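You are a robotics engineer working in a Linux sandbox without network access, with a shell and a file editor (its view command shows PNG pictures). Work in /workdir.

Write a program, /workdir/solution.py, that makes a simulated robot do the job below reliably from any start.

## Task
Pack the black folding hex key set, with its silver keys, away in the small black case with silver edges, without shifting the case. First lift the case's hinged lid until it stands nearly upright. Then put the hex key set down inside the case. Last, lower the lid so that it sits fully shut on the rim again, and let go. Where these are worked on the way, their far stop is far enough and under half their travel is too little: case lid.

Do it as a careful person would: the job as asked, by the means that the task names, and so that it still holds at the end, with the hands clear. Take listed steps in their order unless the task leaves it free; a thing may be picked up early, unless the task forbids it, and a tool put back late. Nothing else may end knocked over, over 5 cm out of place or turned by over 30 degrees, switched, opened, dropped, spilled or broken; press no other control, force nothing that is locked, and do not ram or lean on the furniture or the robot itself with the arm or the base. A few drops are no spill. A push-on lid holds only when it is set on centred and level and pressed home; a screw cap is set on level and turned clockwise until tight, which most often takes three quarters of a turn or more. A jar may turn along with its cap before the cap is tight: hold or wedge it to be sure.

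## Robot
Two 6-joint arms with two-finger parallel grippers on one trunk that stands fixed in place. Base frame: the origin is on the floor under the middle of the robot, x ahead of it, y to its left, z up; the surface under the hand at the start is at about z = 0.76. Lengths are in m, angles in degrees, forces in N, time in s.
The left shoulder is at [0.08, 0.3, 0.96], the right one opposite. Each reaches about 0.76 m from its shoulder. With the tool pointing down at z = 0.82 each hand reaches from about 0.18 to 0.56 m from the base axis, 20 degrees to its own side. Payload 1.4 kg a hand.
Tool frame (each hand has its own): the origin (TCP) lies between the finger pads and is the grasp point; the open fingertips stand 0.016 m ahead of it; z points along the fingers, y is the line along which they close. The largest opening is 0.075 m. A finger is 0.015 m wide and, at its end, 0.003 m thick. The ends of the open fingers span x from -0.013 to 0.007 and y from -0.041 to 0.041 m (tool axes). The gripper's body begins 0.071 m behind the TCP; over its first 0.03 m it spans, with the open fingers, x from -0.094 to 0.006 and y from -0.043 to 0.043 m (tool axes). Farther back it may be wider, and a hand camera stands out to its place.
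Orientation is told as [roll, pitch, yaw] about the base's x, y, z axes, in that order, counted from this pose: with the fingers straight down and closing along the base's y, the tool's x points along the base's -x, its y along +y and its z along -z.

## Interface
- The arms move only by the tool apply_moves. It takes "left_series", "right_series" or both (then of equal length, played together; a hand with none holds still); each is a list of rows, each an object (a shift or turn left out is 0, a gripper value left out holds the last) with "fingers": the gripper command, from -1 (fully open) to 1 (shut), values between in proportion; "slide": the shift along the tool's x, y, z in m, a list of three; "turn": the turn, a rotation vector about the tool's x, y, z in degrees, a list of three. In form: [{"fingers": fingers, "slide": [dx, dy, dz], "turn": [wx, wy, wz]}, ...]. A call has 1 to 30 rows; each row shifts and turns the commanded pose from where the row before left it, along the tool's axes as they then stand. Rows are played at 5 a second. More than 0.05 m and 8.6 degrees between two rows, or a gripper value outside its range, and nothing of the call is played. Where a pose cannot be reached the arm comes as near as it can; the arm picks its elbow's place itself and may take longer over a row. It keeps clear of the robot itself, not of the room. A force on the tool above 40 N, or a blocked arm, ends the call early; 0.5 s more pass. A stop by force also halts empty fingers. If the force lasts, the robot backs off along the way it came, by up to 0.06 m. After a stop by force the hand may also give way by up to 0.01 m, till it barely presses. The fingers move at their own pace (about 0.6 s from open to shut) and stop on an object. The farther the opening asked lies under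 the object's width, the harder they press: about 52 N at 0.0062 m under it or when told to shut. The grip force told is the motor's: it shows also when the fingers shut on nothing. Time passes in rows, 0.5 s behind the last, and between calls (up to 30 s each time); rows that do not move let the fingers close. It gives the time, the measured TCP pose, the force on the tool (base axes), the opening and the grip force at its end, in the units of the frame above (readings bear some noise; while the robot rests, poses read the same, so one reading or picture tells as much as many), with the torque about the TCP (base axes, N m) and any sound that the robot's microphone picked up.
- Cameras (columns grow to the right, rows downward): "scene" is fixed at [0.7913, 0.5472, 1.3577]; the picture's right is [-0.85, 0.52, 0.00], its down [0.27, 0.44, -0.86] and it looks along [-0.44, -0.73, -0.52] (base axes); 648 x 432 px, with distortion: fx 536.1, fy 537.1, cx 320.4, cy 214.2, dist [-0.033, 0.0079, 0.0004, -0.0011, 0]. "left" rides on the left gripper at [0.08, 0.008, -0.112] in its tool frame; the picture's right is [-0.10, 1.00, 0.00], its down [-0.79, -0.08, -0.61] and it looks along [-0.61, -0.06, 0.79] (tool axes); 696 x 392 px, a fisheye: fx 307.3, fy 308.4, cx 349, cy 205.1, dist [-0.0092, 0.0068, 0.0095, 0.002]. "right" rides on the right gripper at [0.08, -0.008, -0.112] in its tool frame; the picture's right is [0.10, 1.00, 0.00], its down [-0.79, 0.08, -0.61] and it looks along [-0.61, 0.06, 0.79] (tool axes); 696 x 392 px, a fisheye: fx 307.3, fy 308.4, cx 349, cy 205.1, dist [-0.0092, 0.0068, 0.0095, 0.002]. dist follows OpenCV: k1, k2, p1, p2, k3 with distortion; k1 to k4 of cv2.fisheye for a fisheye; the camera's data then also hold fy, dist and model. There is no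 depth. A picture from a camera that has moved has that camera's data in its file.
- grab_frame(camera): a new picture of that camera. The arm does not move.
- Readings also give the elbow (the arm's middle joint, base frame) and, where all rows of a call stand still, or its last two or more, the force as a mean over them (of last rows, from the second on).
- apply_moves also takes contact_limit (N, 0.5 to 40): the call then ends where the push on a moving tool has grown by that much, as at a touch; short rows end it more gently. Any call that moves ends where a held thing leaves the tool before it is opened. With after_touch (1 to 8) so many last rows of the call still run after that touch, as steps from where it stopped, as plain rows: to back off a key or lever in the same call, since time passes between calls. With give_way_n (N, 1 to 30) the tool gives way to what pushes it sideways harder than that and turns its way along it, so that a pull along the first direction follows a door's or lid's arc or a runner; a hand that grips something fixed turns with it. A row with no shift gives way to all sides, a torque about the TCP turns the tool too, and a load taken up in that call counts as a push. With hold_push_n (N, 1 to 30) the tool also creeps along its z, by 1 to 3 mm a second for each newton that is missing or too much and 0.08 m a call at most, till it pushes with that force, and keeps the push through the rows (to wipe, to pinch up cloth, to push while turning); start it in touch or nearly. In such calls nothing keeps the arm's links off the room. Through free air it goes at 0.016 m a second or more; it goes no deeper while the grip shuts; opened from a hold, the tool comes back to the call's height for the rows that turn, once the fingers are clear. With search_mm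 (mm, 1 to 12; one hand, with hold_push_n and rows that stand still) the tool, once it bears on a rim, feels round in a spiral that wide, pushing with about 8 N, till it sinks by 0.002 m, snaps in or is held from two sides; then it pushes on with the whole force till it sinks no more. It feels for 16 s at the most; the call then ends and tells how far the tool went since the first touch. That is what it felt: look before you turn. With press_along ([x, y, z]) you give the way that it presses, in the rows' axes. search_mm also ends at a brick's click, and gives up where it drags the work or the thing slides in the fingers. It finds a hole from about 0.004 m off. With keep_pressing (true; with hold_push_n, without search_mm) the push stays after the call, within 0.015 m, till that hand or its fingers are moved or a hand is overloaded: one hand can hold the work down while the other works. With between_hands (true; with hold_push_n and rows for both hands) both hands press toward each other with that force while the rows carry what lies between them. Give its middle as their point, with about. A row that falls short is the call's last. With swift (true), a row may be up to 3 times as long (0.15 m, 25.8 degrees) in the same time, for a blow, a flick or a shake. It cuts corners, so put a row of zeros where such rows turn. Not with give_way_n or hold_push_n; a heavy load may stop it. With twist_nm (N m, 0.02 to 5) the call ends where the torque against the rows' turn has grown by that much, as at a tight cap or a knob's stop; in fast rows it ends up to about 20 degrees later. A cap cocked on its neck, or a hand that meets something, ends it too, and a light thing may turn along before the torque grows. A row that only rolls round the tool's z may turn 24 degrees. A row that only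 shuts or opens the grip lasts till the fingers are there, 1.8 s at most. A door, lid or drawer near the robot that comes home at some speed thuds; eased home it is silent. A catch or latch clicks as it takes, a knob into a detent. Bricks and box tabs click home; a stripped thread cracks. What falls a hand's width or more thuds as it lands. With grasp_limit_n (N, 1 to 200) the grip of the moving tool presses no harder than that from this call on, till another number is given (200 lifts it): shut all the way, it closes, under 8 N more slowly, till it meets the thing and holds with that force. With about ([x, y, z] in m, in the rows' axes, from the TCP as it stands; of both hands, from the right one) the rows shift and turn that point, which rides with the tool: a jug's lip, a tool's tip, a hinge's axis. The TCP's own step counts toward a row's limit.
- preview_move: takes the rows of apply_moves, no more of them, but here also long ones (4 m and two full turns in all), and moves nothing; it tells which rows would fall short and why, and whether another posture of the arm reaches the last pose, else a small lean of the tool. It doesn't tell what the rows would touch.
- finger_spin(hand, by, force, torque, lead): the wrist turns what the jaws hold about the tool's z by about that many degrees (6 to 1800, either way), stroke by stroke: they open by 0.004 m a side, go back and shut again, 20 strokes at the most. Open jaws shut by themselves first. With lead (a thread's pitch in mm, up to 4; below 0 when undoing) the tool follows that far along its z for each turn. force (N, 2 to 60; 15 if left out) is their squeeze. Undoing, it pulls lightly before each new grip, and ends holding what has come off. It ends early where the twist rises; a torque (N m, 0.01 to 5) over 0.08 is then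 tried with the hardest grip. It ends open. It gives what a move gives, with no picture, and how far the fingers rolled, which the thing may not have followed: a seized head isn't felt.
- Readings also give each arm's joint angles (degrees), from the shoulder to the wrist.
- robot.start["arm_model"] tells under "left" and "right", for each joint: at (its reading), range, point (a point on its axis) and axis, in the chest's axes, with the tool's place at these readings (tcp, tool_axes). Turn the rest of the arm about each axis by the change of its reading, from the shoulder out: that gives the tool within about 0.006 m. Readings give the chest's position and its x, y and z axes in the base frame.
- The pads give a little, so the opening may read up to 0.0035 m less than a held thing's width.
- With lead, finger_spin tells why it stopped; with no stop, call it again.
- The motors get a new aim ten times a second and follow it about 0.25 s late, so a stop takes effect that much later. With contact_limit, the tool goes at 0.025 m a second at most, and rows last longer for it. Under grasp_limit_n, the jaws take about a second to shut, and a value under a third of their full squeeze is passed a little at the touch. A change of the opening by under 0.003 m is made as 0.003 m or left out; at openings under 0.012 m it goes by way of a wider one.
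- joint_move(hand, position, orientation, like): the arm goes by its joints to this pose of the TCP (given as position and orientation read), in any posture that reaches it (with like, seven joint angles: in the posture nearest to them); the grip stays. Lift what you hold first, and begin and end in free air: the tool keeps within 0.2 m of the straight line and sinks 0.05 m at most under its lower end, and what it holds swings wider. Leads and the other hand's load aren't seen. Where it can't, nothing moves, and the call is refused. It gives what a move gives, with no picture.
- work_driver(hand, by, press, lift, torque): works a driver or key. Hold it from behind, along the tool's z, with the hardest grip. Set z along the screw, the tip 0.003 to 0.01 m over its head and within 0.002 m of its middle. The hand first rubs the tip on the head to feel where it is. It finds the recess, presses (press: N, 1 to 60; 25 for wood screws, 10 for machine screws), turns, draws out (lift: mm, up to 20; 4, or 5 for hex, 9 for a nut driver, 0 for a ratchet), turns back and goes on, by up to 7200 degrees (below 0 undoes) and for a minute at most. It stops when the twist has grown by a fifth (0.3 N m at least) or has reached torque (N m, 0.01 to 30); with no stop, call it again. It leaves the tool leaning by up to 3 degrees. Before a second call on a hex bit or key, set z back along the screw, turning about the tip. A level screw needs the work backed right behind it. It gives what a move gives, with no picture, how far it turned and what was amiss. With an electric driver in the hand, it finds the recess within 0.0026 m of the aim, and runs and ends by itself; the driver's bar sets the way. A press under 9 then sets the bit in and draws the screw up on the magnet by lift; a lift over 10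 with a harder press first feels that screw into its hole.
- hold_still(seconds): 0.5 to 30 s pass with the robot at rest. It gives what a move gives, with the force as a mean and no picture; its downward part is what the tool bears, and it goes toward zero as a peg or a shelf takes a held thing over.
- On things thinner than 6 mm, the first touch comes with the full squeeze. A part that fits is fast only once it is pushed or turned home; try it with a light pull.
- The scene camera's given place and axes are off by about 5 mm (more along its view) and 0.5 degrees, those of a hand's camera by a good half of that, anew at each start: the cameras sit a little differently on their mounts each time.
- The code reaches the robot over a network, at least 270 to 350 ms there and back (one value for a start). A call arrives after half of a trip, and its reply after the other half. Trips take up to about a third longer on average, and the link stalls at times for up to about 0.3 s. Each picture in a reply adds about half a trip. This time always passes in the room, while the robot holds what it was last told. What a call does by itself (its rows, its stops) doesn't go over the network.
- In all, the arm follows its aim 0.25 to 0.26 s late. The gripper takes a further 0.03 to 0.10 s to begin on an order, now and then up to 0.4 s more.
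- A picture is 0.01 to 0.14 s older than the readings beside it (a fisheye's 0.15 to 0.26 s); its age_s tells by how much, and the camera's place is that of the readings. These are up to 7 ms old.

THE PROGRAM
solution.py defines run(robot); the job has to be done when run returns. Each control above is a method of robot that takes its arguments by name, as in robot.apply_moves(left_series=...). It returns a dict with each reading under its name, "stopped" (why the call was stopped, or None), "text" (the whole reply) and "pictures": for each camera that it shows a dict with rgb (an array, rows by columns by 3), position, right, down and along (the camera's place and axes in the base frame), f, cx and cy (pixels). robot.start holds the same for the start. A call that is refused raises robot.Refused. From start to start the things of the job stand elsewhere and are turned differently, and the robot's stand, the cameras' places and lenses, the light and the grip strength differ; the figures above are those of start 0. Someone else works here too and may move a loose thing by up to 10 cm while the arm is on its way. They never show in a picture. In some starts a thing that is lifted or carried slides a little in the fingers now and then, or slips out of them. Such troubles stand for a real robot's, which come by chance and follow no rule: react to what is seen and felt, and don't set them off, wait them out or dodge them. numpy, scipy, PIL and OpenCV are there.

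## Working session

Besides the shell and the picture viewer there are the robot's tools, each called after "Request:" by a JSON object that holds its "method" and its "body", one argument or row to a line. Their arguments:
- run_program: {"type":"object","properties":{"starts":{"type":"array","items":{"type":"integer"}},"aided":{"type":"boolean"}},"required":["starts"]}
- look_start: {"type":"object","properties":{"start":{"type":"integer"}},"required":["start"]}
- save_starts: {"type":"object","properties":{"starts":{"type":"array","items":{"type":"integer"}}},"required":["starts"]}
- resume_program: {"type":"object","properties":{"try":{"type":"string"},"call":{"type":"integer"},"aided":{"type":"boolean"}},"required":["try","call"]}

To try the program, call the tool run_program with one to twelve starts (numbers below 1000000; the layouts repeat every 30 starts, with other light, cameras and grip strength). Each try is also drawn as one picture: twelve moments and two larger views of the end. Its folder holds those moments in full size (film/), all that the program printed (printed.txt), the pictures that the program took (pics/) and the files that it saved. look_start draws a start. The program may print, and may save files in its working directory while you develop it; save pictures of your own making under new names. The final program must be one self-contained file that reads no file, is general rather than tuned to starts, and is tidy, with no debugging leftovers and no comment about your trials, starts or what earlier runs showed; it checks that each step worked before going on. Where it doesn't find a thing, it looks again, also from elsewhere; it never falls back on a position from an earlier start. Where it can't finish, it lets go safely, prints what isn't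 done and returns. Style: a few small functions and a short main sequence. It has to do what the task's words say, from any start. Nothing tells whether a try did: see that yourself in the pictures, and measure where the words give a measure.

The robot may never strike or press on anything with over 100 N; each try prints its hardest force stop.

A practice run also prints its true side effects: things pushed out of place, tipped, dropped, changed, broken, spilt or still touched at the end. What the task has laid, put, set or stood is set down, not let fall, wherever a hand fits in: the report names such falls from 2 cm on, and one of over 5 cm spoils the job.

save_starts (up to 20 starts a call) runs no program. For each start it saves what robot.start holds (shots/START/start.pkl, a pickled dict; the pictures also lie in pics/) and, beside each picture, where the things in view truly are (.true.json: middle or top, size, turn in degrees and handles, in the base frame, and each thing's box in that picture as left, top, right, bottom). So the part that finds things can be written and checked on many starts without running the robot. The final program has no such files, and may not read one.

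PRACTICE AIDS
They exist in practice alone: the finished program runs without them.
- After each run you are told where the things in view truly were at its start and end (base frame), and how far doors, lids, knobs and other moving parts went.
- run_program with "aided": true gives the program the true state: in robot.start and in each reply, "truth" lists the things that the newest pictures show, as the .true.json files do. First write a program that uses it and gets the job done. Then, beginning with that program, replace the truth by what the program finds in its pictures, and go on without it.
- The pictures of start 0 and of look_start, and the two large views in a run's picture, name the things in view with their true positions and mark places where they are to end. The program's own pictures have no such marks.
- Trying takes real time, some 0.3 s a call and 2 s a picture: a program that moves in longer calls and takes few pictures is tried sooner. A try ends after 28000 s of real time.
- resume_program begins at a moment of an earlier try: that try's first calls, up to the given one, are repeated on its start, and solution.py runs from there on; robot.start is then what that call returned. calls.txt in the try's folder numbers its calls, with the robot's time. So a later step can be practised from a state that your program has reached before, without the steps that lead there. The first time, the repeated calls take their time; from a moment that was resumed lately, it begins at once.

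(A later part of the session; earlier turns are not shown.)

```bash
cd /workdir; cat dev/p4.py
```

```text
# ---------------------------------------------------------------- the job

LID_ANGLES = [0, 12, 25, 40, 55, 70, 84]
ROLLS = [0, 90, -90, 180]
WIDTHS = {roll: (0.015, 0.027) if roll % 180 else (0.027, 0.035) for roll in ROLLS}  # of the hex key set between the fingers
AWKWARD, HOPELESS = 16, 65  # costs of putting the set in: a better grasp is sought above the first, and needed above the second


class Bench:
    """The two hands and the two things, with the ways to get about and to look for them."""

    def __init__(self, robot):
        self.robot, self.hands = robot, [Hand(robot, name) for name in ('left', 'right')]
        self.case = Thing('case', lambda T, a: [(BODY, T), (LID, T @ hinged(a))], 0.135, 0.055, 5)
        self.keys = Thing('hex key set', lambda T, a: [(KEYS, T @ rolled(a))], 0.05, 0.01, 0)
        self.top = None
        self.tried, self.alarms = [], 0  # in the present step: the strokes begun, and the close looks that failed
        self.released = False  # whether the hex key set has left the fingers over the case

    @property
    def carrier(self):
        return next((hand for hand in self.hands if hand.load is not None), None)

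    def steer(self, hand, goal):
        if norm(hand.aim - goal) > 0.1:
            for corner in [goal] if self.case.place is None else plan_path(hand, goal, self.case):
                hand.jump(corner)

    def park(self, but=None):
        for hand in self.hands:
            if hand is not but:
                self.steer(hand, PARKED)

    def travel(self, hand, goal):
        """Takes a hand to joint angles, once the other one is out of the way."""
        self.park(but=hand)
        self.steer(hand, goal)

    def hiding(self, thing, margin=0.004):
        """What stands in the way of a look at a thing."""
        if thing is self.case:
            return []
        parts = ((0, RIM, 0), (RIM - margin, LID_TOP, self.case.angle))
        return [([slab(HIDDEN, (low, high + margin), margin)], self.case.pose @ hinged(angle)) for low, high, angle in parts]

    def scene(self):
        self.park(but=self.carrier)
        return Picture(self.robot.grab_frame(camera='scene')['pictures']['scene'])

    def views(self):
        """Pictures to search, with their doubt and mask: of the whole scene, then of the hands' cameras from several places."""
        yield self.scene(), 0.5, self.carrier.mask() if self.carrier else []
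        for shoulder, elbow, pitch in ((-5, 95, 45), (20, 65, 50)):
            for heading in (45, 20):
                for hand in self.hands:
                    self.travel(hand, np.array([-hand.side * heading, shoulder, elbow, pitch, 0, 0]))
                    yield hand.picture(), 3, hand.mask()

    def spot(self, thing, pic, doubt, mask):
        """Searches one picture for a thing."""
        score, x = max((thing.search(pic, angle, doubt, mask + self.hiding(thing, 0.012)) for angle in thing.angles), key=lambda result: result[0])
        if score < (0.55 if thing is self.case else 0.68):
            return False
        thing.place, thing.yaw, thing.angle, thing.only_spotted = x[:3], x[3], x[7], True
        return True

    def find(self, thing):
        if not any(self.spot(thing, *view) for view in self.views()):
            raise NotFound(f'the {thing.name} was not found')

    def measure(self, hand, thing, near):
        """Takes a hand's camera to a thing and gives the score of that look."""
        if hand.load is None and near is not None:
            hand.grip(WIDE)
        self.travel(hand, plan_view(hand, thing, self.case, self.top, hand.read if near is None else hand.joints(near)))
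        return hand.look(thing, 0.012, thing.angles if hand.load is None else [thing.angle], self.hiding(thing)) or 0

    def survey(self, hand, thing, near=None):
        """Measures a thing; if it has gone from its place, finds it anew and has the step start again."""
        yaw = thing.yaw
        if self.measure(hand, thing, near) < SEEN:
            if not self.spot(thing, hand.picture(), 2, hand.mask()):
                self.find(thing)
            raise Setback(f'the {thing.name} was not where it had been')
        if abs(thing.yaw - yaw) > 90:
            raise Setback(f'the {thing.name} stands the other way round')

    def confirm(self, hand, thing):
        """Measures a thing once more from close by. Less is asked of such a look each time that it has sent the hand back."""
        score = hand.look(thing, 0.003, [thing.angle], self.hiding(thing))
        if score is not None and score < SEEN - 0.12 * self.alarms:
            self.alarms += 1
            raise Setback(f'the {thing.name} was not clearly seen from close by')

    def recover(self):
        """Notes a lost load, frees the fingers and draws the hands back from their work."""
        for hand in self.hands:
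            if hand.load is not None:
                hand.note(self.robot.hold_still(seconds=1))
            if hand.load is not None and hand.gap < EMPTY:
                self.released = over_case(self.case, place(hand.pose() @ hand.load, KEYS_MIDDLE), 0.01)[0]
                hand.load, self.keys.angles = None, ROLLS
            if hand.load is None and EMPTY < hand.gap < PINCH_GAP - 0.003:
                hand.grip(PINCH_GAP)
            while hand.way_out:
                hand.move(hand.way_out.pop(), 0.01)


def find_things(bench):
    """Finds both things, and notes where other things lie that must not be taken for the hex key set later."""
    case, keys = bench.case, bench.keys
    bench.find(case)
    bench.find(keys)
    pic, both = bench.scene(), bench.hiding(keys, 0.012) + [(KEYS_MASK, keys.pose @ shift(0.012 * k)) for k in (X, -X, Y, -Y)]
    bench.top = Top(pic, keys)
    keys.may_be = lambda at: on_top(at) & ~over_case(case, at, 0.01) & (pic.covered(at, both) | ~pic.shows(pic.wood == 0, at))
    return True


def swing(work):
    """Carries the lid along its arc in steps, each one aimed a little beyond where the hand has got to."""
    case, hand = work.case, work.hand
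    for _ in range(int(abs(work.goal - case.angle) / 6) + 5):
        angle = case.angle + np.clip(work.goal - case.angle, -6, 6)
        hand.way_out = [work.pose(angle, 0.035)]
        hand.move(work.pose(angle), 0.003)
        case.angle = over(work.progress())
        if abs(work.goal - case.angle) < 1.5:
            return


def turn_lid(bench, goal, tolerance):
    """Turns the lid toward the goal in one stroke; tells whether it is then seen to be there."""
    case = bench.case
    work = plan_lid(bench.hands, case, goal, bench.tried)
    if work is None:
        bench.find(case)
        raise Setback('the lid is out of reach')
    hand, tolerance = work.hand, tolerance * (1 + 0.15 * len(bench.tried))
    bench.tried.append((work.kind, hand))
    bench.survey(hand, case, work.pose(case.angle))
    if abs(case.angle - work.start) > 10:
        return abs(case.angle - over(goal)) < tolerance
    work = LidWork(work.kind, hand, case, case.angle, work.goal)
    if work.cost > NO_PLAN:
        raise Setback('the lid is out of reach')
    hand.grip(work.gap)
    bench.travel(hand, hand.joints(work.pose(case.angle, 0.04)))
    hand.way_out = [hand.pose()]
    for away in (0.025, 0.013):
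        hand.move(work.pose(case.angle, away))
        bench.confirm(hand, case)
        work.adjust()
    hand.move(work.pose(case.angle, 0.007), 0.004, tries=2)
    hand.move(work.pose(case.angle, -0.003 if work.kind == 'draw' else -0.001), 0.003)
    case.angles = LID_ANGLES
    if work.gap:
        hand.grip(0, force=PINCH_FORCE)
        if not 0.016 < hand.gap < 0.024:
            raise Setback('the fingers missed the tab')
    swing(work)
    bench.recover()
    bench.survey(hand, case)
    return abs(case.angle - over(goal)) < tolerance


def take_keys(bench, hand, x):
    """Takes the hex key set up with this grasp."""
    case, keys = bench.case, bench.keys

    def above(height):
        return backed(pick_pose(keys.pose, x), height)

    if strain(hand.joints(above(0.01))) > NO_PLAN or pick_cost(hand, case, keys.pose, x) > 1.7 * NO_PLAN:
        raise Setback('the hex key set is out of reach')
    beside_case = clearance(case, place(keys.pose, KEYS_POINTS), case.angle).min() < 0.03
    hand.grip(pick_gap(x))
    bench.travel(hand, hand.joints(above(0.1 if beside_case and pick_cost(hand, case, keys.pose, x, 0.1) < NO_PLAN else 0.05)))
    hand.way_out = [hand.pose()]
    for height in (0.04, 0.025, 0):
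        bench.confirm(hand, keys)
        hand.move(above(height), 0.004, tries=2 if height else 4)
    hand.grip(0)
    rolls = [roll for roll, (low, high) in WIDTHS.items() if low < hand.gap < high]
    if keys.angle not in rolls:
        hand.grip(pick_gap(x))
        keys.angles, keys.only_spotted = rolls or ROLLS, True
        raise Setback('the fingers did not shut on the hex key set as it was seen')
    hand.load, hand.rest, keys.place = held(keys.angle, x), hand.pose(), None
    bench.recover()


def lay_back(bench):
    """Sets what a hand holds down on the top, at its resting place."""
    if hand := bench.carrier:
        bench.travel(hand, hand.joints(backed(hand.rest, 0.045)))
        hand.way_out = [hand.pose()]
        hand.move(hand.rest, 0.004, tries=3)
        hand.grip(PICK_GAP)
        hand.load = None
        bench.recover()


def lay_handy(bench, cost_now):
    """Moves the hex key set to a bare place from which it goes much better into the case; tells whether there was one."""
    case, keys = bench.case, bench.keys
    cost, hand, x, lying = plan_regrasp(bench.hands, keys, case, Top(bench.scene(), keys))
    if cost > 0.6 * cost_now:
        return False
    bench.survey(hand, keys, pick_pose(keys.pose, x))
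    lying[2, 3] = keys.place[2]
    take_keys(bench, hand, x)
    hand.rest = lying @ grasp(x)
    lay_back(bench)
    return True


def pick_keys(bench):
    """Takes the hex key set up with the hand and the grasp that suit the case best; or first lays it more handily."""
    case, keys = bench.case, bench.keys
    if keys.place is None:
        bench.find(keys)
    cost, x, hand = plan_pick(bench.hands, keys, case)
    if cost < AWKWARD or not lay_handy(bench, cost):
        bench.survey(hand, keys, pick_pose(keys.pose, x))
        take_keys(bench, hand, plan_pick([hand], keys, case)[1])


def lower_keys(bench, hand):
    """Lowers the held set as deep into the case as the hand gets, and lets go."""
    case = bench.case

    def plan(bounds):
        hand.look_at_load()
        cost, x = cheapest(lambda x: placing_cost(hand, case, hand.load, x), *bounds, 10000)
        down, above, _ = placing(case, hand.load, x[None])
        if cost > HOPELESS or strain(hand.joints(np.r_[down, above])).max() > NO_PLAN:
            bench.recover()
            lay_back(bench)
            raise Setback('the set cannot be put in as it is held')
        return x, down[0], above[0]

    x, down, above = plan(PLACINGS)
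    bench.survey(hand, case, above)
    x, down, above = plan(PLACINGS)
    bench.travel(hand, hand.joints(RAISED @ above))
    for height in 0.035, 0.015, 0:
        hand.way_out = [RAISED @ above]
        hand.move(shift(height * Z) @ above, tries=2)
        bench.confirm(hand, case)
        x, down, above = plan(around(x, *PLACINGS))
    hand.way_out = [RAISED @ above, above]
    for share in 0, 0.5, 1:
        hand.move(above + share * (down - above), 0.004, tries=2)
    hand.grip(RELEASE_GAP)
    hand.load, bench.keys.angles, bench.released = None, ROLLS, True
    bench.recover()


def lies_outside(bench):
    """Whether the hex key set is seen on the top: in the whole scene, and then clearly from close by."""
    keys = bench.keys
    if not bench.spot(keys, *next(bench.views())):
        return False
    _, x, hand = plan_pick(bench.hands, keys, bench.case)
    return bench.measure(hand, keys, pick_pose(keys.pose, x)) > 0.58


def put_keys(bench):
    """Does the next thing toward having the hex key set in the case; tells whether it is in."""
    if bench.released:
        bench.released = not lies_outside(bench)
        return bench.released
    if bench.case.angle < OPEN - 12:
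        lay_back(bench)
        turn_lid(bench, OPEN, 5)
    elif bench.carrier:
        lower_keys(bench, bench.carrier)
    else:
        pick_keys(bench)
    return False


def clear_hands(bench):
    lay_back(bench)
    bench.park()
    return True


def attempt(bench, task, tries, step, *arguments):
    """Repeats a step until it has been seen to work; tells whether it has."""
    bench.tried, bench.alarms = [], 0
    while tries:
        tries -= 1
        try:
            bench.recover()
            if step(bench, *arguments):
                return True
        except Setback as setback:
            print(f'{task}: {setback}')
            if isinstance(setback, NotFound):
                tries //= 3
    return False


STEPS = [('finding the things', 6, find_things), ('opening the lid', 10, turn_lid, OPEN, 5),
         ('putting the hex key set in', 30, put_keys), ('shutting the lid', 10, turn_lid, SHUT, 2.5)]


def run(robot):
    bench, steps = Bench(robot), list(STEPS)
    while steps and attempt(bench, *steps[0]):
        steps.pop(0)
    if not attempt(bench, 'clearing the hands', 5, clear_hands):
        steps.append(('clearing the hands',))
    if steps:
        print('not done:', ', '.join(step[0] for step in steps))
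```

```bash
cd /workdir; cat dev/p1.py
```

```text
"""Opens the small case, sets the hex key set down inside it and shuts the lid.

Things are found by fitting edge models to the pictures. Each contact is planned for the hand that reaches it best,
measured again with that hand's camera just before the touch, and checked afterwards.
"""
import cv2
import numpy as np
from numpy.linalg import inv, norm
from scipy.linalg import eigvalsh
from scipy.ndimage import distance_transform_edt, map_coordinates
from scipy.spatial import ConvexHull
from scipy.spatial.transform import Rotation

X, Y, Z = np.eye(3)
TABLE, CLUTTER = 0.76, 0.83
RANDOM = np.random.default_rng(0)


class Setback(Exception):
    """One attempt at a step went wrong; the step can be tried again."""


class NotFound(Setback):
    """A thing was not seen from any place."""


# ---------------------------------------------------------------- geometry

def unit(v):
    return v / (norm(v, axis=-1, keepdims=True) + 1e-12)


def rot(axis, degrees=1.0):
    v = np.asarray(axis, float) * np.asarray(degrees, float)[..., None]
    return Rotation.from_rotvec(v.reshape(-1, 3), degrees=True).as_matrix().reshape(v.shape + (3,))


def turn_of(R):
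    return Rotation.from_matrix(R).as_rotvec(degrees=True)


def frame(R=np.eye(3), p=(0, 0, 0)):
    R, p = np.asarray(R), np.asarray(p)
    T = np.zeros(np.broadcast_shapes(R.shape[:-2], p.shape[:-1]) + (4, 4))
    T[..., :3, :3], T[..., :3, 3], T[..., 3, 3] = R, p, 1
    return T


def shift(p):
    return frame(p=p)


def about(R, point):
    return frame(R, point - (R @ point[..., None])[..., 0])


def place(T, points):
    return points @ np.swapaxes(T[..., :3, :3], -1, -2) + T[..., None, :3, 3]


def grid(*axes):
    return np.stack(np.meshgrid(*axes, indexing='ij'), -1).reshape(-1, len(axes)).astype(float)


def over(value):
    return np.maximum(value, 0)


def on_top(points):
    return (np.abs(points[..., :2] - [0.525, 0]) < [0.325, 0.45]).all(-1)


def cheapest(cost, low, high, count):
    """The numbers between low and high with the least cost: random samples, then ever closer ones round the best."""
    low, high = np.array(low, float), np.array(high, float)
    x = RANDOM.uniform(low, high, (count, len(low)))
    for spread in (0.1, 0.06, 0.04, 0.02, 0.01, 0.005, 0):
        costs = np.concatenate([cost(part) for part in np.array_split(x, len(x) // 300 + 1)])
        best = x[costs.argsort()[:count // 100]]
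        noise = RANDOM.normal(0, spread, (20 * len(best), len(low))) * (high - low)
        x = np.r_[best, np.clip(np.repeat(best, 20, 0) + noise, low, high)]
    return costs.min(), best[0]


def around(x, low, high):
    """Narrow bounds round the numbers x, within the wide ones."""
    reach = 0.04 * np.subtract(high, low)
    return np.maximum(x - reach, low), np.minimum(x + reach, high)


# ---------------------------------------------------------------- edge models in pictures

AIR, BLACK, METAL, GREY, HIDDEN = range(5)


class Solid:
    """A convex part: its bounding planes, and points and directions along its edges."""

    def __init__(self, look, *corners):
        corners = np.concatenate(corners)
        self.look, self.planes = look, np.unique(ConvexHull(corners).equations.round(6), axis=0)
        on = np.abs(corners @ self.planes[:, :3].T + self.planes[:, 3]) < 1e-5
        points, along = [], []
        for i, j in zip(*np.nonzero(np.triu(on.astype(int) @ on.T >= 2, 1))):
            edge = corners[j] - corners[i]
            n = int(norm(edge) / 0.004) + 1
            points += [corners[i] + edge * (k + 0.5) / n for k in range(n)]
            along += [unit(edge)] * n
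        self.points, self.along = np.array(points), np.array(along)

    def hit(self, origin, rays):
        """How far along each ray the part is met (9 where it is missed), and how squarely."""
        slope = rays @ self.planes[:, :3].T + 1e-12
        t = -(self.planes[:, :3] @ origin + self.planes[:, 3]) / slope
        enter, leave = np.where(slope < 0, t, 0), np.where(slope > 0, t, 9).min(1)
        face = np.arange(len(rays)), enter.argmax(1)
        return np.where(enter[face] < leave, enter[face], 9), -slope[face] / norm(rays, axis=1)


class Picture:
    """A picture as two planes: red, in which black parts stand out, and red less blue, in which grey ones do."""

    def __init__(self, data):
        self.data = data
        self.pose = frame(np.stack([data[k] for k in ('right', 'down', 'along')], 1), data['position'])
        rgb = cv2.GaussianBlur(data['rgb'].astype(np.float32), (0, 0), 0.7)
        self.planes = red, warm = np.stack([rgb[..., 0], over(rgb[..., 0] - rgb[..., 2])])
        self.wood = ((warm > 0.25 * red) & (red > 0.5 * np.median(red))).astype(np.float32)

    @property
    def eye(self):
        return self.pose[:3, 3]

    def pixel(self, points):
        x, y, z = np.moveaxis((points - self.eye) @ self.pose[:3, :3], -1, 0)
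        c, r = self.data, np.hypot(x, y) + 1e-9
        if c['model'] == 'fisheye':
            a, terms = np.minimum(np.arctan2(r, z), 1.5), c['dist']
        else:
            a, terms = np.minimum(r / np.maximum(z, 1e-6), 1.5), c['dist'][:2]
        scale = a * np.polyval([*terms[::-1], 1], a * a) / r
        return np.stack([c['cx'] + c['f'] * x * scale, c['cy'] + c['fy'] * y * scale], -1)

    def inside(self, uv):
        c = self.data
        framed = ((uv > 3) & (uv < np.array(c['rgb'].shape[1::-1]) - 4)).all(-1)
        return framed & (np.hypot(uv[..., 0] - c['cx'], uv[..., 1] - c['cy']) < 1.08 * c['f'])

    def shows(self, marked, points):
        """Which points fall on marked pixels."""
        uv = self.pixel(points)
        return self.inside(uv) & (map_coordinates(marked, uv.T[::-1], order=0) > 0)

    def covered(self, points, scene):
        """Which points lie in or behind the solids of a scene."""
        rays = points - self.eye
        return np.any([rays[:, 0] > 9] + [s.hit(place(inv(T), self.eye)[0], rays @ T[:3, :3])[0] < 1 for solids, T in scene for s in solids], 0)

    def value(self, plane, uv, order=1):
        return map_coordinates(self.planes, np.broadcast_arrays(plane, uv[..., 1], uv[..., 0]), order=order, mode='nearest')


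class Outline:
    """The edges of a scene, a list of (solids, pose), that show in a picture as a step from dark to light.

    Black faces count unless they are seen so flat that they mirror; grey ones count against the wooden top.
    """

    def __init__(self, pic, scene, count=9999):
        parts = [(g, s, T, inv(T)) for g, (solids, T) in enumerate(scene) for s in solids]
        drawn = [part for part in parts if part[1].look != HIDDEN]
        group = np.concatenate([[g] * len(s.points) for g, s, _, _ in drawn])
        rays = np.concatenate([place(T, s.points) for _, s, T, _ in drawn]) - pic.eye
        along = np.concatenate([s.along @ T[:3, :3].T for _, s, T, _ in drawn])
        reach = norm(rays, axis=1)
        across = unit(np.cross(along, rays)) * reach[:, None] / pic.data['f']
        fan = np.concatenate([rays + k * across for k in (-1.7, -0.3, 0.3, 1.7, 0)])
        hits = np.array([s.hit(place(back, pic.eye)[0], fan @ back[:3, :3].T) for _, s, _, back in parts])
        first = hits[:, 0].argmin(0)
        (depth, square), first = hits[first, :, np.arange(len(fan))].T.reshape(2, 5, -1), first.reshape(5, -1)
        behind = pic.eye + rays * (TABLE - pic.eye[2]) / np.minimum(rays[:, 2:], -1e-6)
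        looks = np.where(depth < 9, np.array([s.look for _, s, _, _ in parts])[first], AIR)[:4]
        black = (looks[1:3] == BLACK).any(0)
        dark = looks == np.where(black, BLACK, GREY)
        shown = (dark[0] == dark[1]) & (dark[1] != dark[2]) & (dark[2] == dark[3])
        shown &= np.where(black, np.where(dark[1], square[0], square[3]) > 0.2, (looks == AIR).any(0) & on_top(behind))
        shown &= (looks != HIDDEN).all(0) & (depth[4] > 1 - 0.002 / reach) & pic.inside(pic.pixel(rays + pic.eye))
        shown &= shown.cumsum() % max(1, shown.sum() // count) == 0
        ends = pic.eye + np.stack([rays, rays + across * np.where(dark[1], 1, -1)[:, None]], 1)
        self.pic, self.plane, self.size = pic, np.where(black, 0, 1)[shown], shown.sum()
        self.local = [place(inv(T), ends[shown & (group == g)].reshape(-1, 3)) for g, (_, T) in enumerate(scene)]

    def pixels(self, scene):
        """Where the edges lie for other poses of the scene, and the way to their lighter side."""
        uv = self.pic.pixel(np.concatenate([place(T, p) for (_, T), p in zip(scene, self.local) if len(p)], -2))
        return uv[..., ::2, :], unit(uv[..., 1::2, :] - uv[..., ::2, :])

    def contrast(self, scene, *steps):
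        uv, normal = self.pixels(scene)
        dark, light = (np.stack([self.pic.value(self.plane, uv + side * k * normal, 0) for k in steps]) for side in (-1, 1))
        return (np.clip((light - dark) / (light + dark + 25), -0.2, 0.5) * self.pic.inside(uv)).mean((0, -1))

    def offsets(self, uv, normal, span):
        """For each edge point: how far along its normal the picture's step lies, and how clear it is."""
        t = np.arange(-span - 2, span + 2.1, 0.5)
        line = self.pic.value(self.plane[:, None], uv[:, None] + t[:, None] * normal[:, None])
        rise, level, t = line[:, 4:] - line[:, :-4], line[:, 4:] + line[:, :-4] + 25, t[3:-3]
        peak = (rise[:, 1:-1] >= rise[:, :-2]) & (rise[:, 1:-1] >= rise[:, 2:])
        clear = np.minimum(rise / level, 0.3)[:, 1:-1] / 0.3 * peak
        n, i = np.arange(len(uv)), (clear * np.exp(-0.7 * (t / span) ** 2)).argmax(1)
        a, b, c = rise[n, i], rise[n, i + 1], rise[n, i + 2]
        return t[i] + 0.25 * np.clip((a - c) / (a - 2 * b + c - 1e-6), -1, 1), np.clip(clear[n, i] * 2 - 0.4, 0, 1)


def fit(pic, model, prior, sigma, start, spans):
    """Adjusts the numbers of model(numbers) till its edges lie on the picture's. Gives a score, the numbers and the doubt left in them.

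    The score is the share of edges found; it is low unless they are found in both directions of the picture.
    """
    x, sigma = np.array(start, float), np.asarray(sigma, float)
    for span in spans:
        edges = Outline(pic, model(x))
        if edges.size < 20:
            return 0.0, x, sigma
        uv, normal = edges.pixels(model(x))
        offset, clear = edges.offsets(uv, normal, span)
        J = ((edges.pixels(model(x + 0.01 * np.diag(sigma)))[0] - uv) * normal).sum(-1).T * 100
        step, pull = np.zeros(len(x)), (prior - x) / np.where(sigma > 0, sigma, np.inf)
        for scale in (0.6, 0.4, 0.3, 0.3):
            w = 0.3 * clear / (1 + ((offset - J @ step) / (scale * span)) ** 2) ** 2
            step = np.linalg.solve(J.T * w @ J + np.eye(len(x)), J.T * w @ offset + pull)
        x += step * sigma
    found = clear * np.exp(-((offset - J @ step) / 1.5) ** 2)
    ways = normal.T * np.where(edges.plane, 0.4, 1)
    shares = eigvalsh(ways * found @ normal + 0.5 * np.eye(2), ways @ normal + np.eye(2))
    return float(np.sqrt(shares.prod())), x, sigma * np.sqrt(np.diag(inv(J.T * w @ J + np.eye(len(x)))))


def best_fit(pic, model, prior, sigma, starts, spans=(14, 10, 7, 5, 3, 2)):
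    return max((fit(pic, model, prior, sigma, x, spans) for x in starts), key=lambda result: result[0])


def peaks(scores, tries, apart, count):
    found = []
    for _ in range(count):
        found.append(tries[scores.argmax()])
        scores = np.where((np.abs(tries - found[-1]) < apart).all(1), -9, scores)
    return found


# ---------------------------------------------------------------- the things
# The case's x runs along the hinge, its y from the front to the hinge; both things have their origin under their middle.

RIM, LID_TOP, FLOOR = 0.09, 0.11, 0.004
HALF = np.array([0.0675, 0.0376])
HINGE = np.array([0, 0.038, RIM])
KEYS_MIDDLE = np.array([0, 0, 0.0095])


def strip(i, j, heights):
    corners = HALF + [(-0.009, 0.0001), (0.0001, -0.009), (0.0018, 0.0018)]
    return Solid(METAL, [(i * x, j * y, z) for x, y in corners for z in heights])


def slab(look, heights, wider=0.0):
    return Solid(look, grid(*np.outer(HALF + wider, [-1, 1]), heights))


def side_plate(s):
    outline = [(-0.046, 0.003), (-0.043, 0), (0.042, 0), (0.047, 0.005), (0.047, 0.0135), (0.042, 0.0185), (-0.043, 0.0185), (-0.046, 0.0155)]
    return Solid(BLACK, [(x, s * y, z) for x, z in outline for y in (0.0113, 0.0154)])


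BODY = [slab(BLACK, (0, RIM + 0.0001))] + [strip(i, j, (0, RIM)) for i in (-1, 1) for j in (-1, 1)]
LID = [slab(BLACK, (RIM - 0.0001, 0.105)), slab(METAL, (0.105, LID_TOP), 0.0003), slab(GREY, (LID_TOP, LID_TOP + 0.0001), 0.0003),
       Solid(GREY, grid((-0.05, -0.03), (-0.0415, -0.0377), (0.1, 0.1127))), strip(-1, -1, (RIM, 0.105)), strip(1, -1, (RIM, 0.105))]
KEYS = [side_plate(-1), side_plate(1), Solid(BLACK, grid((-0.0395, 0.0415), (-0.0144, 0.0144), (0, 0.0025))),
        Solid(METAL, grid([0.0434], (-0.0095, 0.0095), (0.006, 0.0173)), grid([-0.009], [0.0095], (0.0295, 0.0325)),
              grid([-0.029], [-0.0095], (0.02, 0.025)))]


def hinged(angle):
    return about(rot(-X, angle), HINGE)


def rolled(angle):
    """The hex key set as it lies when it is rolled about its long axis."""
    return shift(0.006 * np.abs(np.sin(np.radians(angle)))[..., None] * Z) @ about(rot(X, angle), KEYS_MIDDLE)


class Thing:
    """What is known of a thing. Its angle is that of the lid, or the roll of the hex key set."""

    def __init__(self, name, parts, size, height, angle_doubt):
        self.name, self.parts, self.size, self.height, self.angle_doubt = name, parts, size, height, angle_doubt
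        self.place, self.yaw, self.angle, self.angles, self.may_be = None, 0.0, 0.0, [0], on_top
        self.only_spotted = True  # till a hand's camera has measured it, it may stand the other way round

    @property
    def pose(self):
        return frame(rot(Z, self.yaw), self.place)

    def model(self, error, mask):
        """The scene for the numbers: place (3), yaw, three from which error() makes the camera's error, angle."""
        return lambda x: self.parts(error(x[..., 4:7]) @ frame(rot(Z, x[..., 3]), x[..., :3]), x[..., 7]) + mask

    def search(self, pic, angle, doubt, mask):
        """Tries every place and yaw where the picture shows something black on the wooden top."""
        model, pitch, turn = self.model(lambda v: about(rot(v), pic.eye), mask), 0.003 + 0.025 * self.size, np.eye(8)[3]
        likely = cv2.erode(pic.planes[0], np.ones((int(self.size * 300),) * 2)) < 0.3 * np.median(pic.planes[0]) + 15
        likely &= cv2.blur(pic.wood, (int(self.size * 1000) + 30,) * 2) > 0.25

        def fitting(x):
            middles = x[:, :3] + 0.3 * self.size * Z
            return pic.shows(likely, middles) & ~pic.covered(middles, mask) & self.may_be(middles)

        def plausible(x):
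            body = place(frame(rot(Z, x[3]), x[:3]), self.size * grid(np.linspace(-0.7, 0.7, 5), (-0.25, 0, 0.25), [0.3]))
            return fitting(x[None])[0] and (self.may_be(body) & pic.inside(pic.pixel(body)) & ~pic.covered(body, mask)).mean() > 0.7

        spots = grid(np.arange(0.2, 0.85, pitch), np.arange(-0.45, 0.45, pitch), [TABLE], *[[0]] * 4, [angle])
        spots = spots[fitting(spots)]
        if not len(spots):
            return 0.0, None
        spots[:, 3] = np.degrees(np.arctan2(*(spots[:, :2] - pic.eye[:2]).T[::-1]))
        middle = spots[norm(pic.pixel(spots[:, :3]) - [pic.data['cx'], 0.7 * pic.data['cy']], axis=1).argmin()]
        turns, scores = np.arange(0, 360, 9)[:, None] * turn, []
        for t in turns:
            edges = Outline(pic, model(middle + t), 40)
            scores.append(edges.contrast(model(spots + t), pitch * 550) if edges.size else np.zeros(len(spots)))
        starts = peaks(np.concatenate(scores), np.concatenate(spots + turns[:, None]), [0.02, 0.02, 1, 25, 1, 1, 1, 1], 12)
        sigma = [0.02, 0.02, 0.002, 15, doubt, doubt, doubt, self.angle_doubt * (angle > 0)]
        results = [fit(pic, model, x, sigma, x, (6, 4, 3, 2)) for s in starts for x in (s, s + 180 * turn)]
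        return max(((score * plausible(x), x) for score, x, _ in results), key=lambda result: result[0])
```

```bash
cd /workdir; cat dev/p2.py; cat dev/d1.py; cat dev/build.py
```

```text
# ---------------------------------------------------------------- the arms
# Joints are base, shoulder, elbow (0 when stretched), wrist pitch, wrist yaw and roll.

SHOULDER, UPPER, FORE, LINK, HAND, OFFSET = 0.96, 0.264, 0.2522, 0.074, 0.1663, 0.044
LOWEST, HIGHEST = np.array([[-100, -60, 12, -84, -84, -113], [100, 110, 140, 84, 84, 113]])
PARKED = np.array([0, -50, 116, 40, 0, 0.0])
SAG = np.array([0, 0.7, -0.7, 1.6, 0, 0])
WIDE, EMPTY = 0.075, 0.012
SEEN = 0.47  # the least score of a fit that is believed


def to_joints(root, T):
    """The joint angles for tool poses. Beyond the arm's reach the elbow's angle is negative."""
    x, z = T[..., :3, 0], T[..., :3, 2]
    w = T[..., :3, 3] - OFFSET * x - HAND * z - root
    out = unit(w * [1, 1, 0])
    pitch = np.arctan2(-z[..., 2], (z * out).sum(-1))
    r, h = (w * out).sum(-1) - LINK * np.cos(pitch) - 0.02, w[..., 2] + LINK * np.sin(pitch)
    stretch = (r * r + h * h - UPPER ** 2 - FORE ** 2) / (2 * UPPER * FORE)
    elbow = np.arccos(np.clip(stretch, -1, 1)) - over(stretch - 1)
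    shoulder = np.arctan2(r, h) - np.arctan2(FORE * np.sin(elbow), UPPER + FORE * np.cos(elbow))
    down = -np.sin(pitch)[..., None] * out - np.cos(pitch)[..., None] * Z
    yaw = np.arcsin(np.clip((z * np.cross(Z, out)).sum(-1), -1, 1))
    roll = np.arctan2((x * np.cross(z, down)).sum(-1), (x * down).sum(-1))
    wrist = pitch - shoulder - elbow + np.radians(76.24)
    return np.degrees(np.stack([np.arctan2(w[..., 1], w[..., 0]), shoulder, elbow, wrist, yaw, roll], -1))


def to_pose(root, q):
    base, shoulder, elbow, pitch, yaw, roll = np.moveaxis(q, -1, 0)
    return (frame(rot(Z, base), root) @ frame(rot(Y, shoulder), 0.02 * X) @ frame(rot(Y, elbow), UPPER * Z)
            @ frame(rot(Y, pitch + 13.76), FORE * Z) @ frame(rot(X, -yaw), LINK * Z) @ frame(rot(Z, roll)) @ shift([OFFSET, 0, HAND]))


def sunk(height):
    """A cost for parts of the arm that come down toward the other things on the top."""
    return np.interp(height - CLUTTER, [-0.06, -0.01, 0.01, 0.035], [3.2, 2.6, 0.6, 0])


def strain(q):
    """A cost that is small for easy postures with the wrist well up, and 10 or more beyond the joints' limits or with the wrist at the stand."""
    wrist = UPPER * np.exp(1j * np.radians(q[..., 1])) + FORE * np.exp(1j * np.radians(q[..., 1] + q[..., 2]))
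    at_stand = 100 * over(np.minimum(0.18 - wrist.imag * np.cos(np.radians(q[..., 0])), -wrist.real))
    beyond = (over(LOWEST - q) + over(q - HIGHEST)).sum(-1) + at_stand
    near = (over(1 - np.minimum(q - LOWEST, HIGHEST - q) / [9, 9, 25, 9, 9, 9]) ** 2).sum(-1)
    return near + 0.2 * (q[..., 4] / 90) ** 2 + sunk(SHOULDER + wrist.real - 0.035) + 10 * (beyond > 0) + beyond


def stick(q):
    """By how many degrees friction holds each joint back; the shoulder's grows as the arm reaches out."""
    return np.array([0.19, min(0.4 + 0.011 * abs(q[1]), 0.92), 0.42, 0.28, 0.3, 0.25])


def shut_hand():
    """Points on the shut fingers, the gripper's body, its motor and its camera, in the tool's frame."""
    fingers = [(x, s * np.interp(-z, [-0.016, 0.015, 0.052], [0.003, 0.007, 0.021]), z)
               for z in np.linspace(0.016, -0.062, 10) for x in np.linspace(0.007, z - 0.024, 2 + int((0.02 - z) / 0.025)) for s in (-1, 1)]
    body = grid(np.linspace(-0.094, 0.006, 5), np.linspace(-0.043, 0.043, 5), (-0.071, -0.1))
    body = body[(np.abs(body[:, 0] + 0.044) > 0.04) | (np.abs(body[:, 1]) > 0.04)]
    motor = np.concatenate(rot(Z, np.arange(0, 360, 45))[:, None] @ grid([0.033], [0], (-0.125, -0.155, -0.19))[..., None])[..., 0] - OFFSET * X
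    return np.r_[fingers, body, motor, grid((0.063, 0.105), (-0.025, 0.025), (-0.1, -0.145)), grid((0.02, 0.04), [0], [-0.12])]


SHUT_HAND, FINGER_POINTS = shut_hand(), 64  # so many of its points lie on the fingers


def hand_points(gap):
    on_fingers = np.arange(len(SHUT_HAND))[:, None] < FINGER_POINTS
    return SHUT_HAND + np.multiply.outer(gap / 2, np.sign(SHUT_HAND) * Y * on_fingers)


def finger(s):
    tip = grid((0.0073, -0.0042), (-s * 0.0004, s * 0.0022), [0.0131])
    middle = grid((0.0078, -0.033), (s * 0.0008, s * 0.0069), [-0.015])
    return [Solid(BLACK, tip, middle), Solid(BLACK, middle, grid((0.0085, -0.075), (s * 0.0008, s * 0.0216), [-0.052]))]


FINGERS = {s: finger(s) for s in (-1, 1)}
FINGER_MASKS = {s: [Solid(HIDDEN, grid((0.01, -0.012), (-s * 0.003, s * 0.006), [0.018]), grid((0.01, -0.09), (-s * 0.003, s * 0.024), (-0.052, -0.07)))]
                for s in (-1, 1)}
BODY_MASK = [Solid(HIDDEN, grid((-0.1, 0.012), (-0.07, 0.07), (-0.2, -0.045)))]
KEYS_MASK = [Solid(HIDDEN, grid((-0.051, 0.051), (-0.019, 0.019), (-0.003, 0.03)))]
KEYS_POINTS = np.r_[grid(np.linspace(-0.046, 0.046, 9), (-0.0155, 0.0155), (0, 0.019)), [(-0.009, 0.01, 0.033), (-0.03, -0.01, 0.026)]]


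class Hand:
    """One arm. It keeps what its camera has shown of its errors: the camera's mount and the wrist joints' offsets."""

    def __init__(self, robot, name):
        self.robot, self.name, self.side = robot, name, 1 if name == 'left' else -1
        self.root = np.array(robot.start['chest position']) + [0.06, 0.3 * self.side, 0]
        self.signs, self.zeros = np.array([-self.side, 1, 1, 1, self.side, -self.side]), np.array([0, 0, 13.76, 0, 90, 0])
        self.note(robot.start)
        self.aim, self.bias = self.read, 0  # the commanded joint angles, and what they must lie off the wanted ones
        self.home = self.looked_from = self.read
        self.offsets, self.play_left = SAG, np.array([2.6, 1.5, 4])
        self.mount = inv(to_pose(self.root, self.read)) @ Picture(robot.start['pictures'][name]).pose
        self.given_mount, self.mount_score = self.mount, 0.4
        self.load, self.rest = None, None  # while the hex key set is held: its pose in the tool's frame, and the tool's to lay it down
        self.way_out = []  # the poses through which it draws back from its present work

    def note(self, reply):
        self.read = (np.delete(reply[self.name + '_joint angles'], 2) - self.zeros) * self.signs
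        self.gap = reply[self.name + '_finger_gap']

    def foot(self, offsets):
        """The arm's root as it goes with these offsets: in the home posture the tool's place is read rightly."""
        return self.root + (to_pose(self.root, self.home) - to_pose(self.root, self.home + offsets))[..., :3, 3]

    def pose(self, q=None, more=0):
        return to_pose(self.foot(self.offsets + more), (self.read if q is None else q) + self.offsets + more)

    def joints(self, T):
        return to_joints(self.foot(self.offsets), T) - self.offsets

    def points(self):
        own = hand_points(self.gap)
        return own if self.load is None else np.r_[own, place(self.load, KEYS_POINTS)]

    def check(self, reply):
        self.note(reply)
        if reply['stopped'] or 'short by' in reply['text']:
            self.aim, self.bias = self.read, 0
            raise Setback(reply['stopped'] or 'the arm fell short')
        if self.load is not None and self.gap < EMPTY:
            raise Setback('the hex key set has slipped out')

    def play(self, rows, **options):
        for i in range(0, len(rows), 30):
            self.check(self.robot.apply_moves(**{self.name + '_series': rows[i:i + 30]}, **options))

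    def grip(self, gap, force=200):
        if abs(gap - self.gap) > 0.002:
            self.play([{'fingers': 1 - 2 * gap / WIDE}], grasp_limit_n=force)

    def jump(self, q):
        """Goes by the robot's own joint move, which also makes the commanded pose known exactly; else by rows."""
        T = to_pose(self.root, q)
        angles = Rotation.from_matrix(T[:3, :3] @ rot(Y, 180)).as_euler('xyz', degrees=True)
        like = np.insert(q * self.signs + self.zeros, 2, 0)
        try:
            self.check(self.robot.joint_move(hand=self.name, position=T[:3, 3].tolist(), orientation=angles.tolist(), like=like.tolist()))
            self.aim, self.bias = q, 0
        except self.robot.Refused:
            self.follow([q], 0.02)

    def follow(self, path, pace):
        """Moves through these joint angles, commanding each joint ahead by what its friction holds it back."""
        aims, last, way, rows = [self.aim], self.read, 0, []
        for q in path:
            way = np.clip(way + (q - last) / 0.2, -1, 1)
            count = int(max(norm((self.pose(q) - self.pose(last))[:3, 3]) / pace, norm(q - last) / (200 * pace))) + 1
            aims += list(np.linspace(last, q, count + 1)[1:] + way * stick(q) + self.bias)
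            last = q
        poses = to_pose(self.root, np.array(aims))
        for step in inv(poses[:-1]) @ poses[1:]:
            turn = turn_of(step[:3, :3])
            count = int(max(norm(step[:3, 3]) / 0.049, norm(turn) / 8.5)) + 1
            rows += [{'slide': (step[:3, 3] @ rot(turn, k / count) / count).tolist(), 'turn': (turn / count).tolist()} for k in range(count)]
        self.play(rows)
        self.aim, self.bias = aims[-1], np.clip(self.bias + 0.6 * (last - self.read), -2, 2)

    def move(self, T, pace=0.006, tries=1):
        """Moves straight to a pose; with more tries, corrects what is left, content with less each time."""
        for k in range(tries):
            now = self.pose()
            share = np.linspace(0, 1, int(norm((T - now)[:3, 3]) / 0.02) + 2)[1:]
            poses = frame(rot(turn_of(T[:3, :3] @ now[:3, :3].T), share) @ now[:3, :3], now[:3, 3] + np.outer(share, (T - now)[:3, 3]))
            self.follow(np.clip(self.joints(poses), LOWEST - 2, HIGHEST + 2), pace)
            if norm((T - self.pose())[:3, 3]) < 0.0017 * (k + 1):
                return

    def picture(self):
        """A picture at rest, with the camera's pose corrected. Open fingers in it show how the camera sits on its mount."""
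        self.check(self.robot.hold_still(seconds=1))
        pic = Picture(self.robot.grab_frame(camera=self.name)['pictures'][self.name])

        def fingers(x):
            T = pic.pose @ inv(self.given_mount) @ shift(x)
            return [(FINGERS[s], T @ shift(s * WIDE / 2 * Y)) for s in (-1, 1)] + [(BODY_MASK, T)]

        if self.gap > WIDE - 0.002:
            score, x, _ = fit(pic, fingers, np.zeros(3), [0.003] * 3, np.zeros(3), (14, 10, 7, 5, 3, 2))
            if score > self.mount_score:
                self.mount_score, self.mount = score, shift(-x) @ self.given_mount
        pic.pose = self.pose() @ self.mount
        return pic

    def mask(self, with_load=True):
        T = self.pose()
        own = [(FINGER_MASKS[s], T @ shift(s * self.gap / 2 * Y)) for s in (-1, 1)] + [(BODY_MASK, T)]
        return own + ([(KEYS_MASK, T @ self.load)] if with_load and self.load is not None else [])

    def look(self, thing, doubt, angles, others=()):
        """Measures a thing that lies about where it is thought to; gives the fit's score, None if it is out of view."""
        pic, wrist, change = self.picture(), np.eye(6)[3:], min(norm(self.read - self.looked_from) / 80, 1)
        doubt, play = doubt + 0.002 * change, np.hypot(self.play_left, 0.3 + 0.5 * change)
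        model = thing.model(lambda v: self.pose() @ inv(self.pose(more=v @ wrist)), self.mask() + list(others))
        results = []
        for yaw, angle in grid(thing.yaw + np.array([0, 180] if thing.only_spotted else [0]), angles):
            prior = np.r_[thing.place[:2], TABLE, yaw, 0, 0, 0, angle]
            sigma = np.r_[doubt, doubt, 0.003, 100 * doubt + 0.5, play, 80 * doubt * thing.angle_doubt * (len(angles) > 1 or angle > 0)]
            edges, tries = Outline(pic, model(prior), 80), RANDOM.normal(prior, 1.8 * sigma, (5000, 8))
            if edges.size >= 30:
                starts = peaks(edges.contrast(model(tries), 3, 8), tries, sigma + 1e-6, 4)
                results.append(best_fit(pic, model, prior, sigma * [1.5, 1.5, 1, 1, 1, 1, 1, 1], starts))
        if not results:
            return None
        trust = 0.0003 if thing.only_spotted else 0.001
        score, x, left = max(results, key=lambda result: result[0] - trust * min(abs(result[1][7] - thing.angle), 50))
        if score > SEEN:
            thing.place, thing.yaw, thing.angle, thing.only_spotted = x[:3], x[3], x[7], False
            self.offsets, self.play_left, self.looked_from = self.offsets + x[4:7] @ wrist, left[4:7], self.read
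        return score

    def look_at_load(self):
        """Measures how the hex key set sits between the fingers."""
        pic, T, mask = self.picture(), self.pose(), self.mask(with_load=False)

        def load(x):
            return shift(x[..., :3]) @ about(rot(x[..., 3:]), 0.007 * Z) @ self.load

        def model(x):
            return [(KEYS, T @ load(x))] + mask

        starts = grid((-0.006, 0, 0.006), [0], [0], [0], (-24, -12, 0, 12, 24), [0])
        score, x, _ = best_fit(pic, model, np.zeros(6), [0.006, 0.0007, 0.004, 1.5, 12, 1], starts)
        if score > 0.35:
            self.load = load(x)



# ======== debugging wrapper
import pickle, time, traceback
np.set_printoptions(suppress=True,linewidth=200,formatter={'float':lambda v:f'{v:.1f}'})
VIEWS=[];LAST={};FIRST={};LOG=open('log.txt','w')
def log(*a):
    print(f"[{LAST.get('n',0)}]",*a,file=LOG,flush=True)
def draw(pic,scene,size=400,gamma=0.6,span=3,text=''):
    e=Outline(pic,scene)
    if len(e.plane)<2:
        im=cv2.resize(pic.data['rgb'][:,:,::-1].copy(),(size,size));cv2.putText(im,text,(4,14),0,0.5,(255,255,0),1);return im
    uv,normal=e.pixels(scene);off,clear=e.offsets(uv,normal,span)
    m=(uv.min(0)+uv.max(0))/2;S=min(size*0.75/np.ptp(uv,axis=0).max(),5)
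    M=np.array([[S,0,size/2-m[0]*S],[0,S,size/2-m[1]*S]])
    im=cv2.warpAffine(pic.data['rgb'][:,:,::-1].copy(),M,(size,size),flags=cv2.INTER_CUBIC)
    im=(255*(im/255.)**gamma).astype(np.uint8)
    for a,o,c in zip(uv*S+M[:,2],off,clear): cv2.circle(im,tuple(int(round(v)) for v in a),1,(0,255,0) if c>0.5 and abs(o)<1.2 else (255,0,0),-1)
    cv2.putText(im,text,(4,14),0,0.5,(255,255,0),1)
    return im
def sheet():
    ims=list(VIEWS)
    while len(ims)%6: ims.append(ims[0]*0)
    cv2.imwrite('views.png',np.vstack([np.hstack(ims[i:i+6]) for i in range(0,len(ims),6)]))
def tr(n): return LAST.get('truth',{}).get(n)
def state():
    c,l,k=tr('instrument case'),tr('case lid'),tr('folding hex key set')
    if not c or not l: return ''
    f=FIRST.setdefault('c',c)
    s=f"lid {l['now']:.0f} case {((np.array(c['centre'])-f['centre'])*1000@rot(Z,f['yaw']))} y{c['yaw']-f['yaw']:.0f}"
    if k: s+=f" hex {((np.array(k['centre'])-c['centre'])*1000@rot(Z,c['yaw']))+[0,0,45]} y{(k['yaw']-c['yaw']+180)%360-180:.0f} t{k['tilt']}"
    return s
class Spy:
    def __init__(self,robot): self.r=robot;self.start=robot.start;self.Refused=robot.Refused
    def __getattr__(self,n):
        def f(**k):
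            try: r=getattr(self.r,n)(**k)
            except self.Refused as e: LAST['n']=LAST.get('n',0)+1;log('REFUSED',n,e);raise
            LAST['n']=LAST.get('n',0)+1
            if 'truth' in r: LAST.setdefault('truth',{}).update({t['name']:t for t in r['truth']})
            if n!='grab_frame': LAST['reply']=r
            else: LAST['pic']=r['pictures'][k['camera']]
            if r.get('stopped'): log('STOP',r['stopped'])
            if 'short' in r.get('text','') or 'sound' in r.get('text','').lower(): log('TEXT',[l for l in r['text'].split('\n') if 'short' in l or 'sound' in l.lower()])
            return r
        return f
_best_fit=best_fit;FITS=[]
def best_fit(pic,model,*a,**k):
    r=_best_fit(pic,model,*a,**k);FITS.append((r[0],r[1],pic,model(r[1]),a[0]));return r
def shown(tag):
    if not FITS: log(tag,'out of view',state());return
    q,x,pic,model,prior=max(FITS,key=lambda f:f[0]);others=sorted((round(f[0],2) for f in FITS),reverse=True)[1:2];FITS.clear()
    VIEWS.append(draw(pic,model,320,text=f"{LAST['n']} {tag} {q:.2f}"))
    d=(x-prior)*([1e3]*3+[1]*(len(x)-3))
    log(tag,f'q{q:.2f}',d,f'a{x[-1]:.1f}' if len(x)==8 else '',state())
def wrap(cls,name,after):
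    old=getattr(cls,name)
    def new(self,*a,**k):
        r=old(self,*a,**k);after(self,r,*a,**k);return r
    setattr(cls,name,new)
LOOKS=[];_look=Hand.look
def _keep(h,t,d,angles,others=()):
    rec=dict(hand={k:np.copy(v) if isinstance(v,np.ndarray) else v for k,v in vars(h).items() if k not in('robot','way_out')},thing=(t.name,t.place.copy(),t.yaw,t.angle),doubt=d,angles=list(angles),others=[T for _,T in others])
    r=_look(h,t,d,angles,others);rec.update(n=LAST['n'],data={k:v for k,v in LAST['pic'].items() if k!='rgb'},truth=dict(LAST.get('truth',{})),score=r,after=(t.place.copy(),t.yaw,t.angle));LOOKS.append(rec);return r
Hand.look=_keep
wrap(Hand,'look',lambda h,r,t,d,*a,**k:shown(f'{h.name[0]} {t.name[:4]} {d*1000:.0f}'))
wrap(Hand,'look_at_load',lambda h,r:shown(f'{h.name[0]} load'))
wrap(Hand,'grip',lambda h,r,g,**k:log(h.name[0],'grip',g,k,'->',h.gap,state()))
wrap(Hand,'move',lambda h,r,T,*a,**k:log('  move',(h.pose()-T)[:3,3]*1000,f'{h.gap*1000:.1f}',np.array(LAST['reply'][h.name+'_force']),state()))
wrap(Bench,'travel',lambda b,r,h,q:log(h.name[0],'travel',q.round(),(h.read-q).round(1),f'OUT {b.top.outside(h.pose()[:3,3])*1e3:.0f}' if h.load is not None else ''))
def _searched(t,r,pic,angle,doubt,mask):
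    log('search',t.name,angle,f'q{r[0]:.2f}',None if r[1] is None else r[1]*[1e3,1e3,1e3,1,1,1,1,1])
    if r[1] is not None: VIEWS.append(draw(pic,t.model(lambda v:about(rot(v),pic.eye),mask)(r[1]),320,text=f"{LAST['n']} search {r[0]:.2f}"))
wrap(Thing,'search',_searched)
_plan_lid=plan_lid
def plan_lid(*a):
    w=_plan_lid(*a)
    if w: log('plan',w.kind,w.hand.name,f'{w.cost:.1f}',w.goal,w.numbers*[1,1,1,1,1,1e3])
    return w
_plan_pick=plan_pick
def plan_pick(h,k,c):
    r=_plan_pick(h,k,c);log('pickplan',r[2].name,f'{r[0]:.1f}',r[1]*[1e3,1,1,1,1,1,1,1,1e3,1e3]);return r
_plan_regrasp=plan_regrasp
def plan_regrasp(*a):
    r=_plan_regrasp(*a);log('regrasp',f'{r[0]:.1f}',r[1].name,r[2]*[1e3,1,1,1,1,1e3,1e3,1]);return r
_placing=placing
def placing(case,load,x):
    r=_placing(case,load,x)
    if len(x)==1:
        L=inv(case.pose)@r[0][0]@load;s=f"{x[0]*[1,1,1,1e3,1e3]} low {place(L,KEYS_POINTS)[:,2].min()*1e3:.0f} mid {place(L,KEYS_MIDDLE)[0]*1e3}"
        if LAST.get('pl')!=s: log('placing',s);LAST['pl']=s
    return r
JL=[]
def _jl(kind):
    def f(h,r,*a,**k): JL.append((h.name,kind,h.aim.copy(),h.read.copy(),np.array(a[0][-1] if kind=='f' else a[0]),np.r_[LAST['reply'][h.name+'_force'],LAST['reply'][h.name+'_wrist_torque']],h.gap,h.load is not None))
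    return f
wrap(Hand,'follow',_jl('f'));wrap(Hand,'jump',_jl('j'))
_print=print
def print(*a,**k):
    if 'file' not in k: log('SAY',*a)
    if 'file' in k or 'not done' in str(a[0]) or 'Trace' in str(a[0]) or 'File' in str(a[0]): _print(*a,**k)
_run=run
def run(robot):
    try: _run(Spy(robot))
    except Exception: print(traceback.format_exc()[-600:])
    log('end',state());sheet();pickle.dump(JL,open('joints.pkl','wb'));pickle.dump(LOOKS,open('looks.pkl','wb'))
import sys,re
out=''
for f in sys.argv[1:]:
    out+=re.sub(r'^from (vis|models|find|arm|plan|core) import \*\n','',open('/workdir/dev/'+f+'.py').read(),flags=re.M)+'\n'
open('/workdir/solution.py','w').write(out)
```

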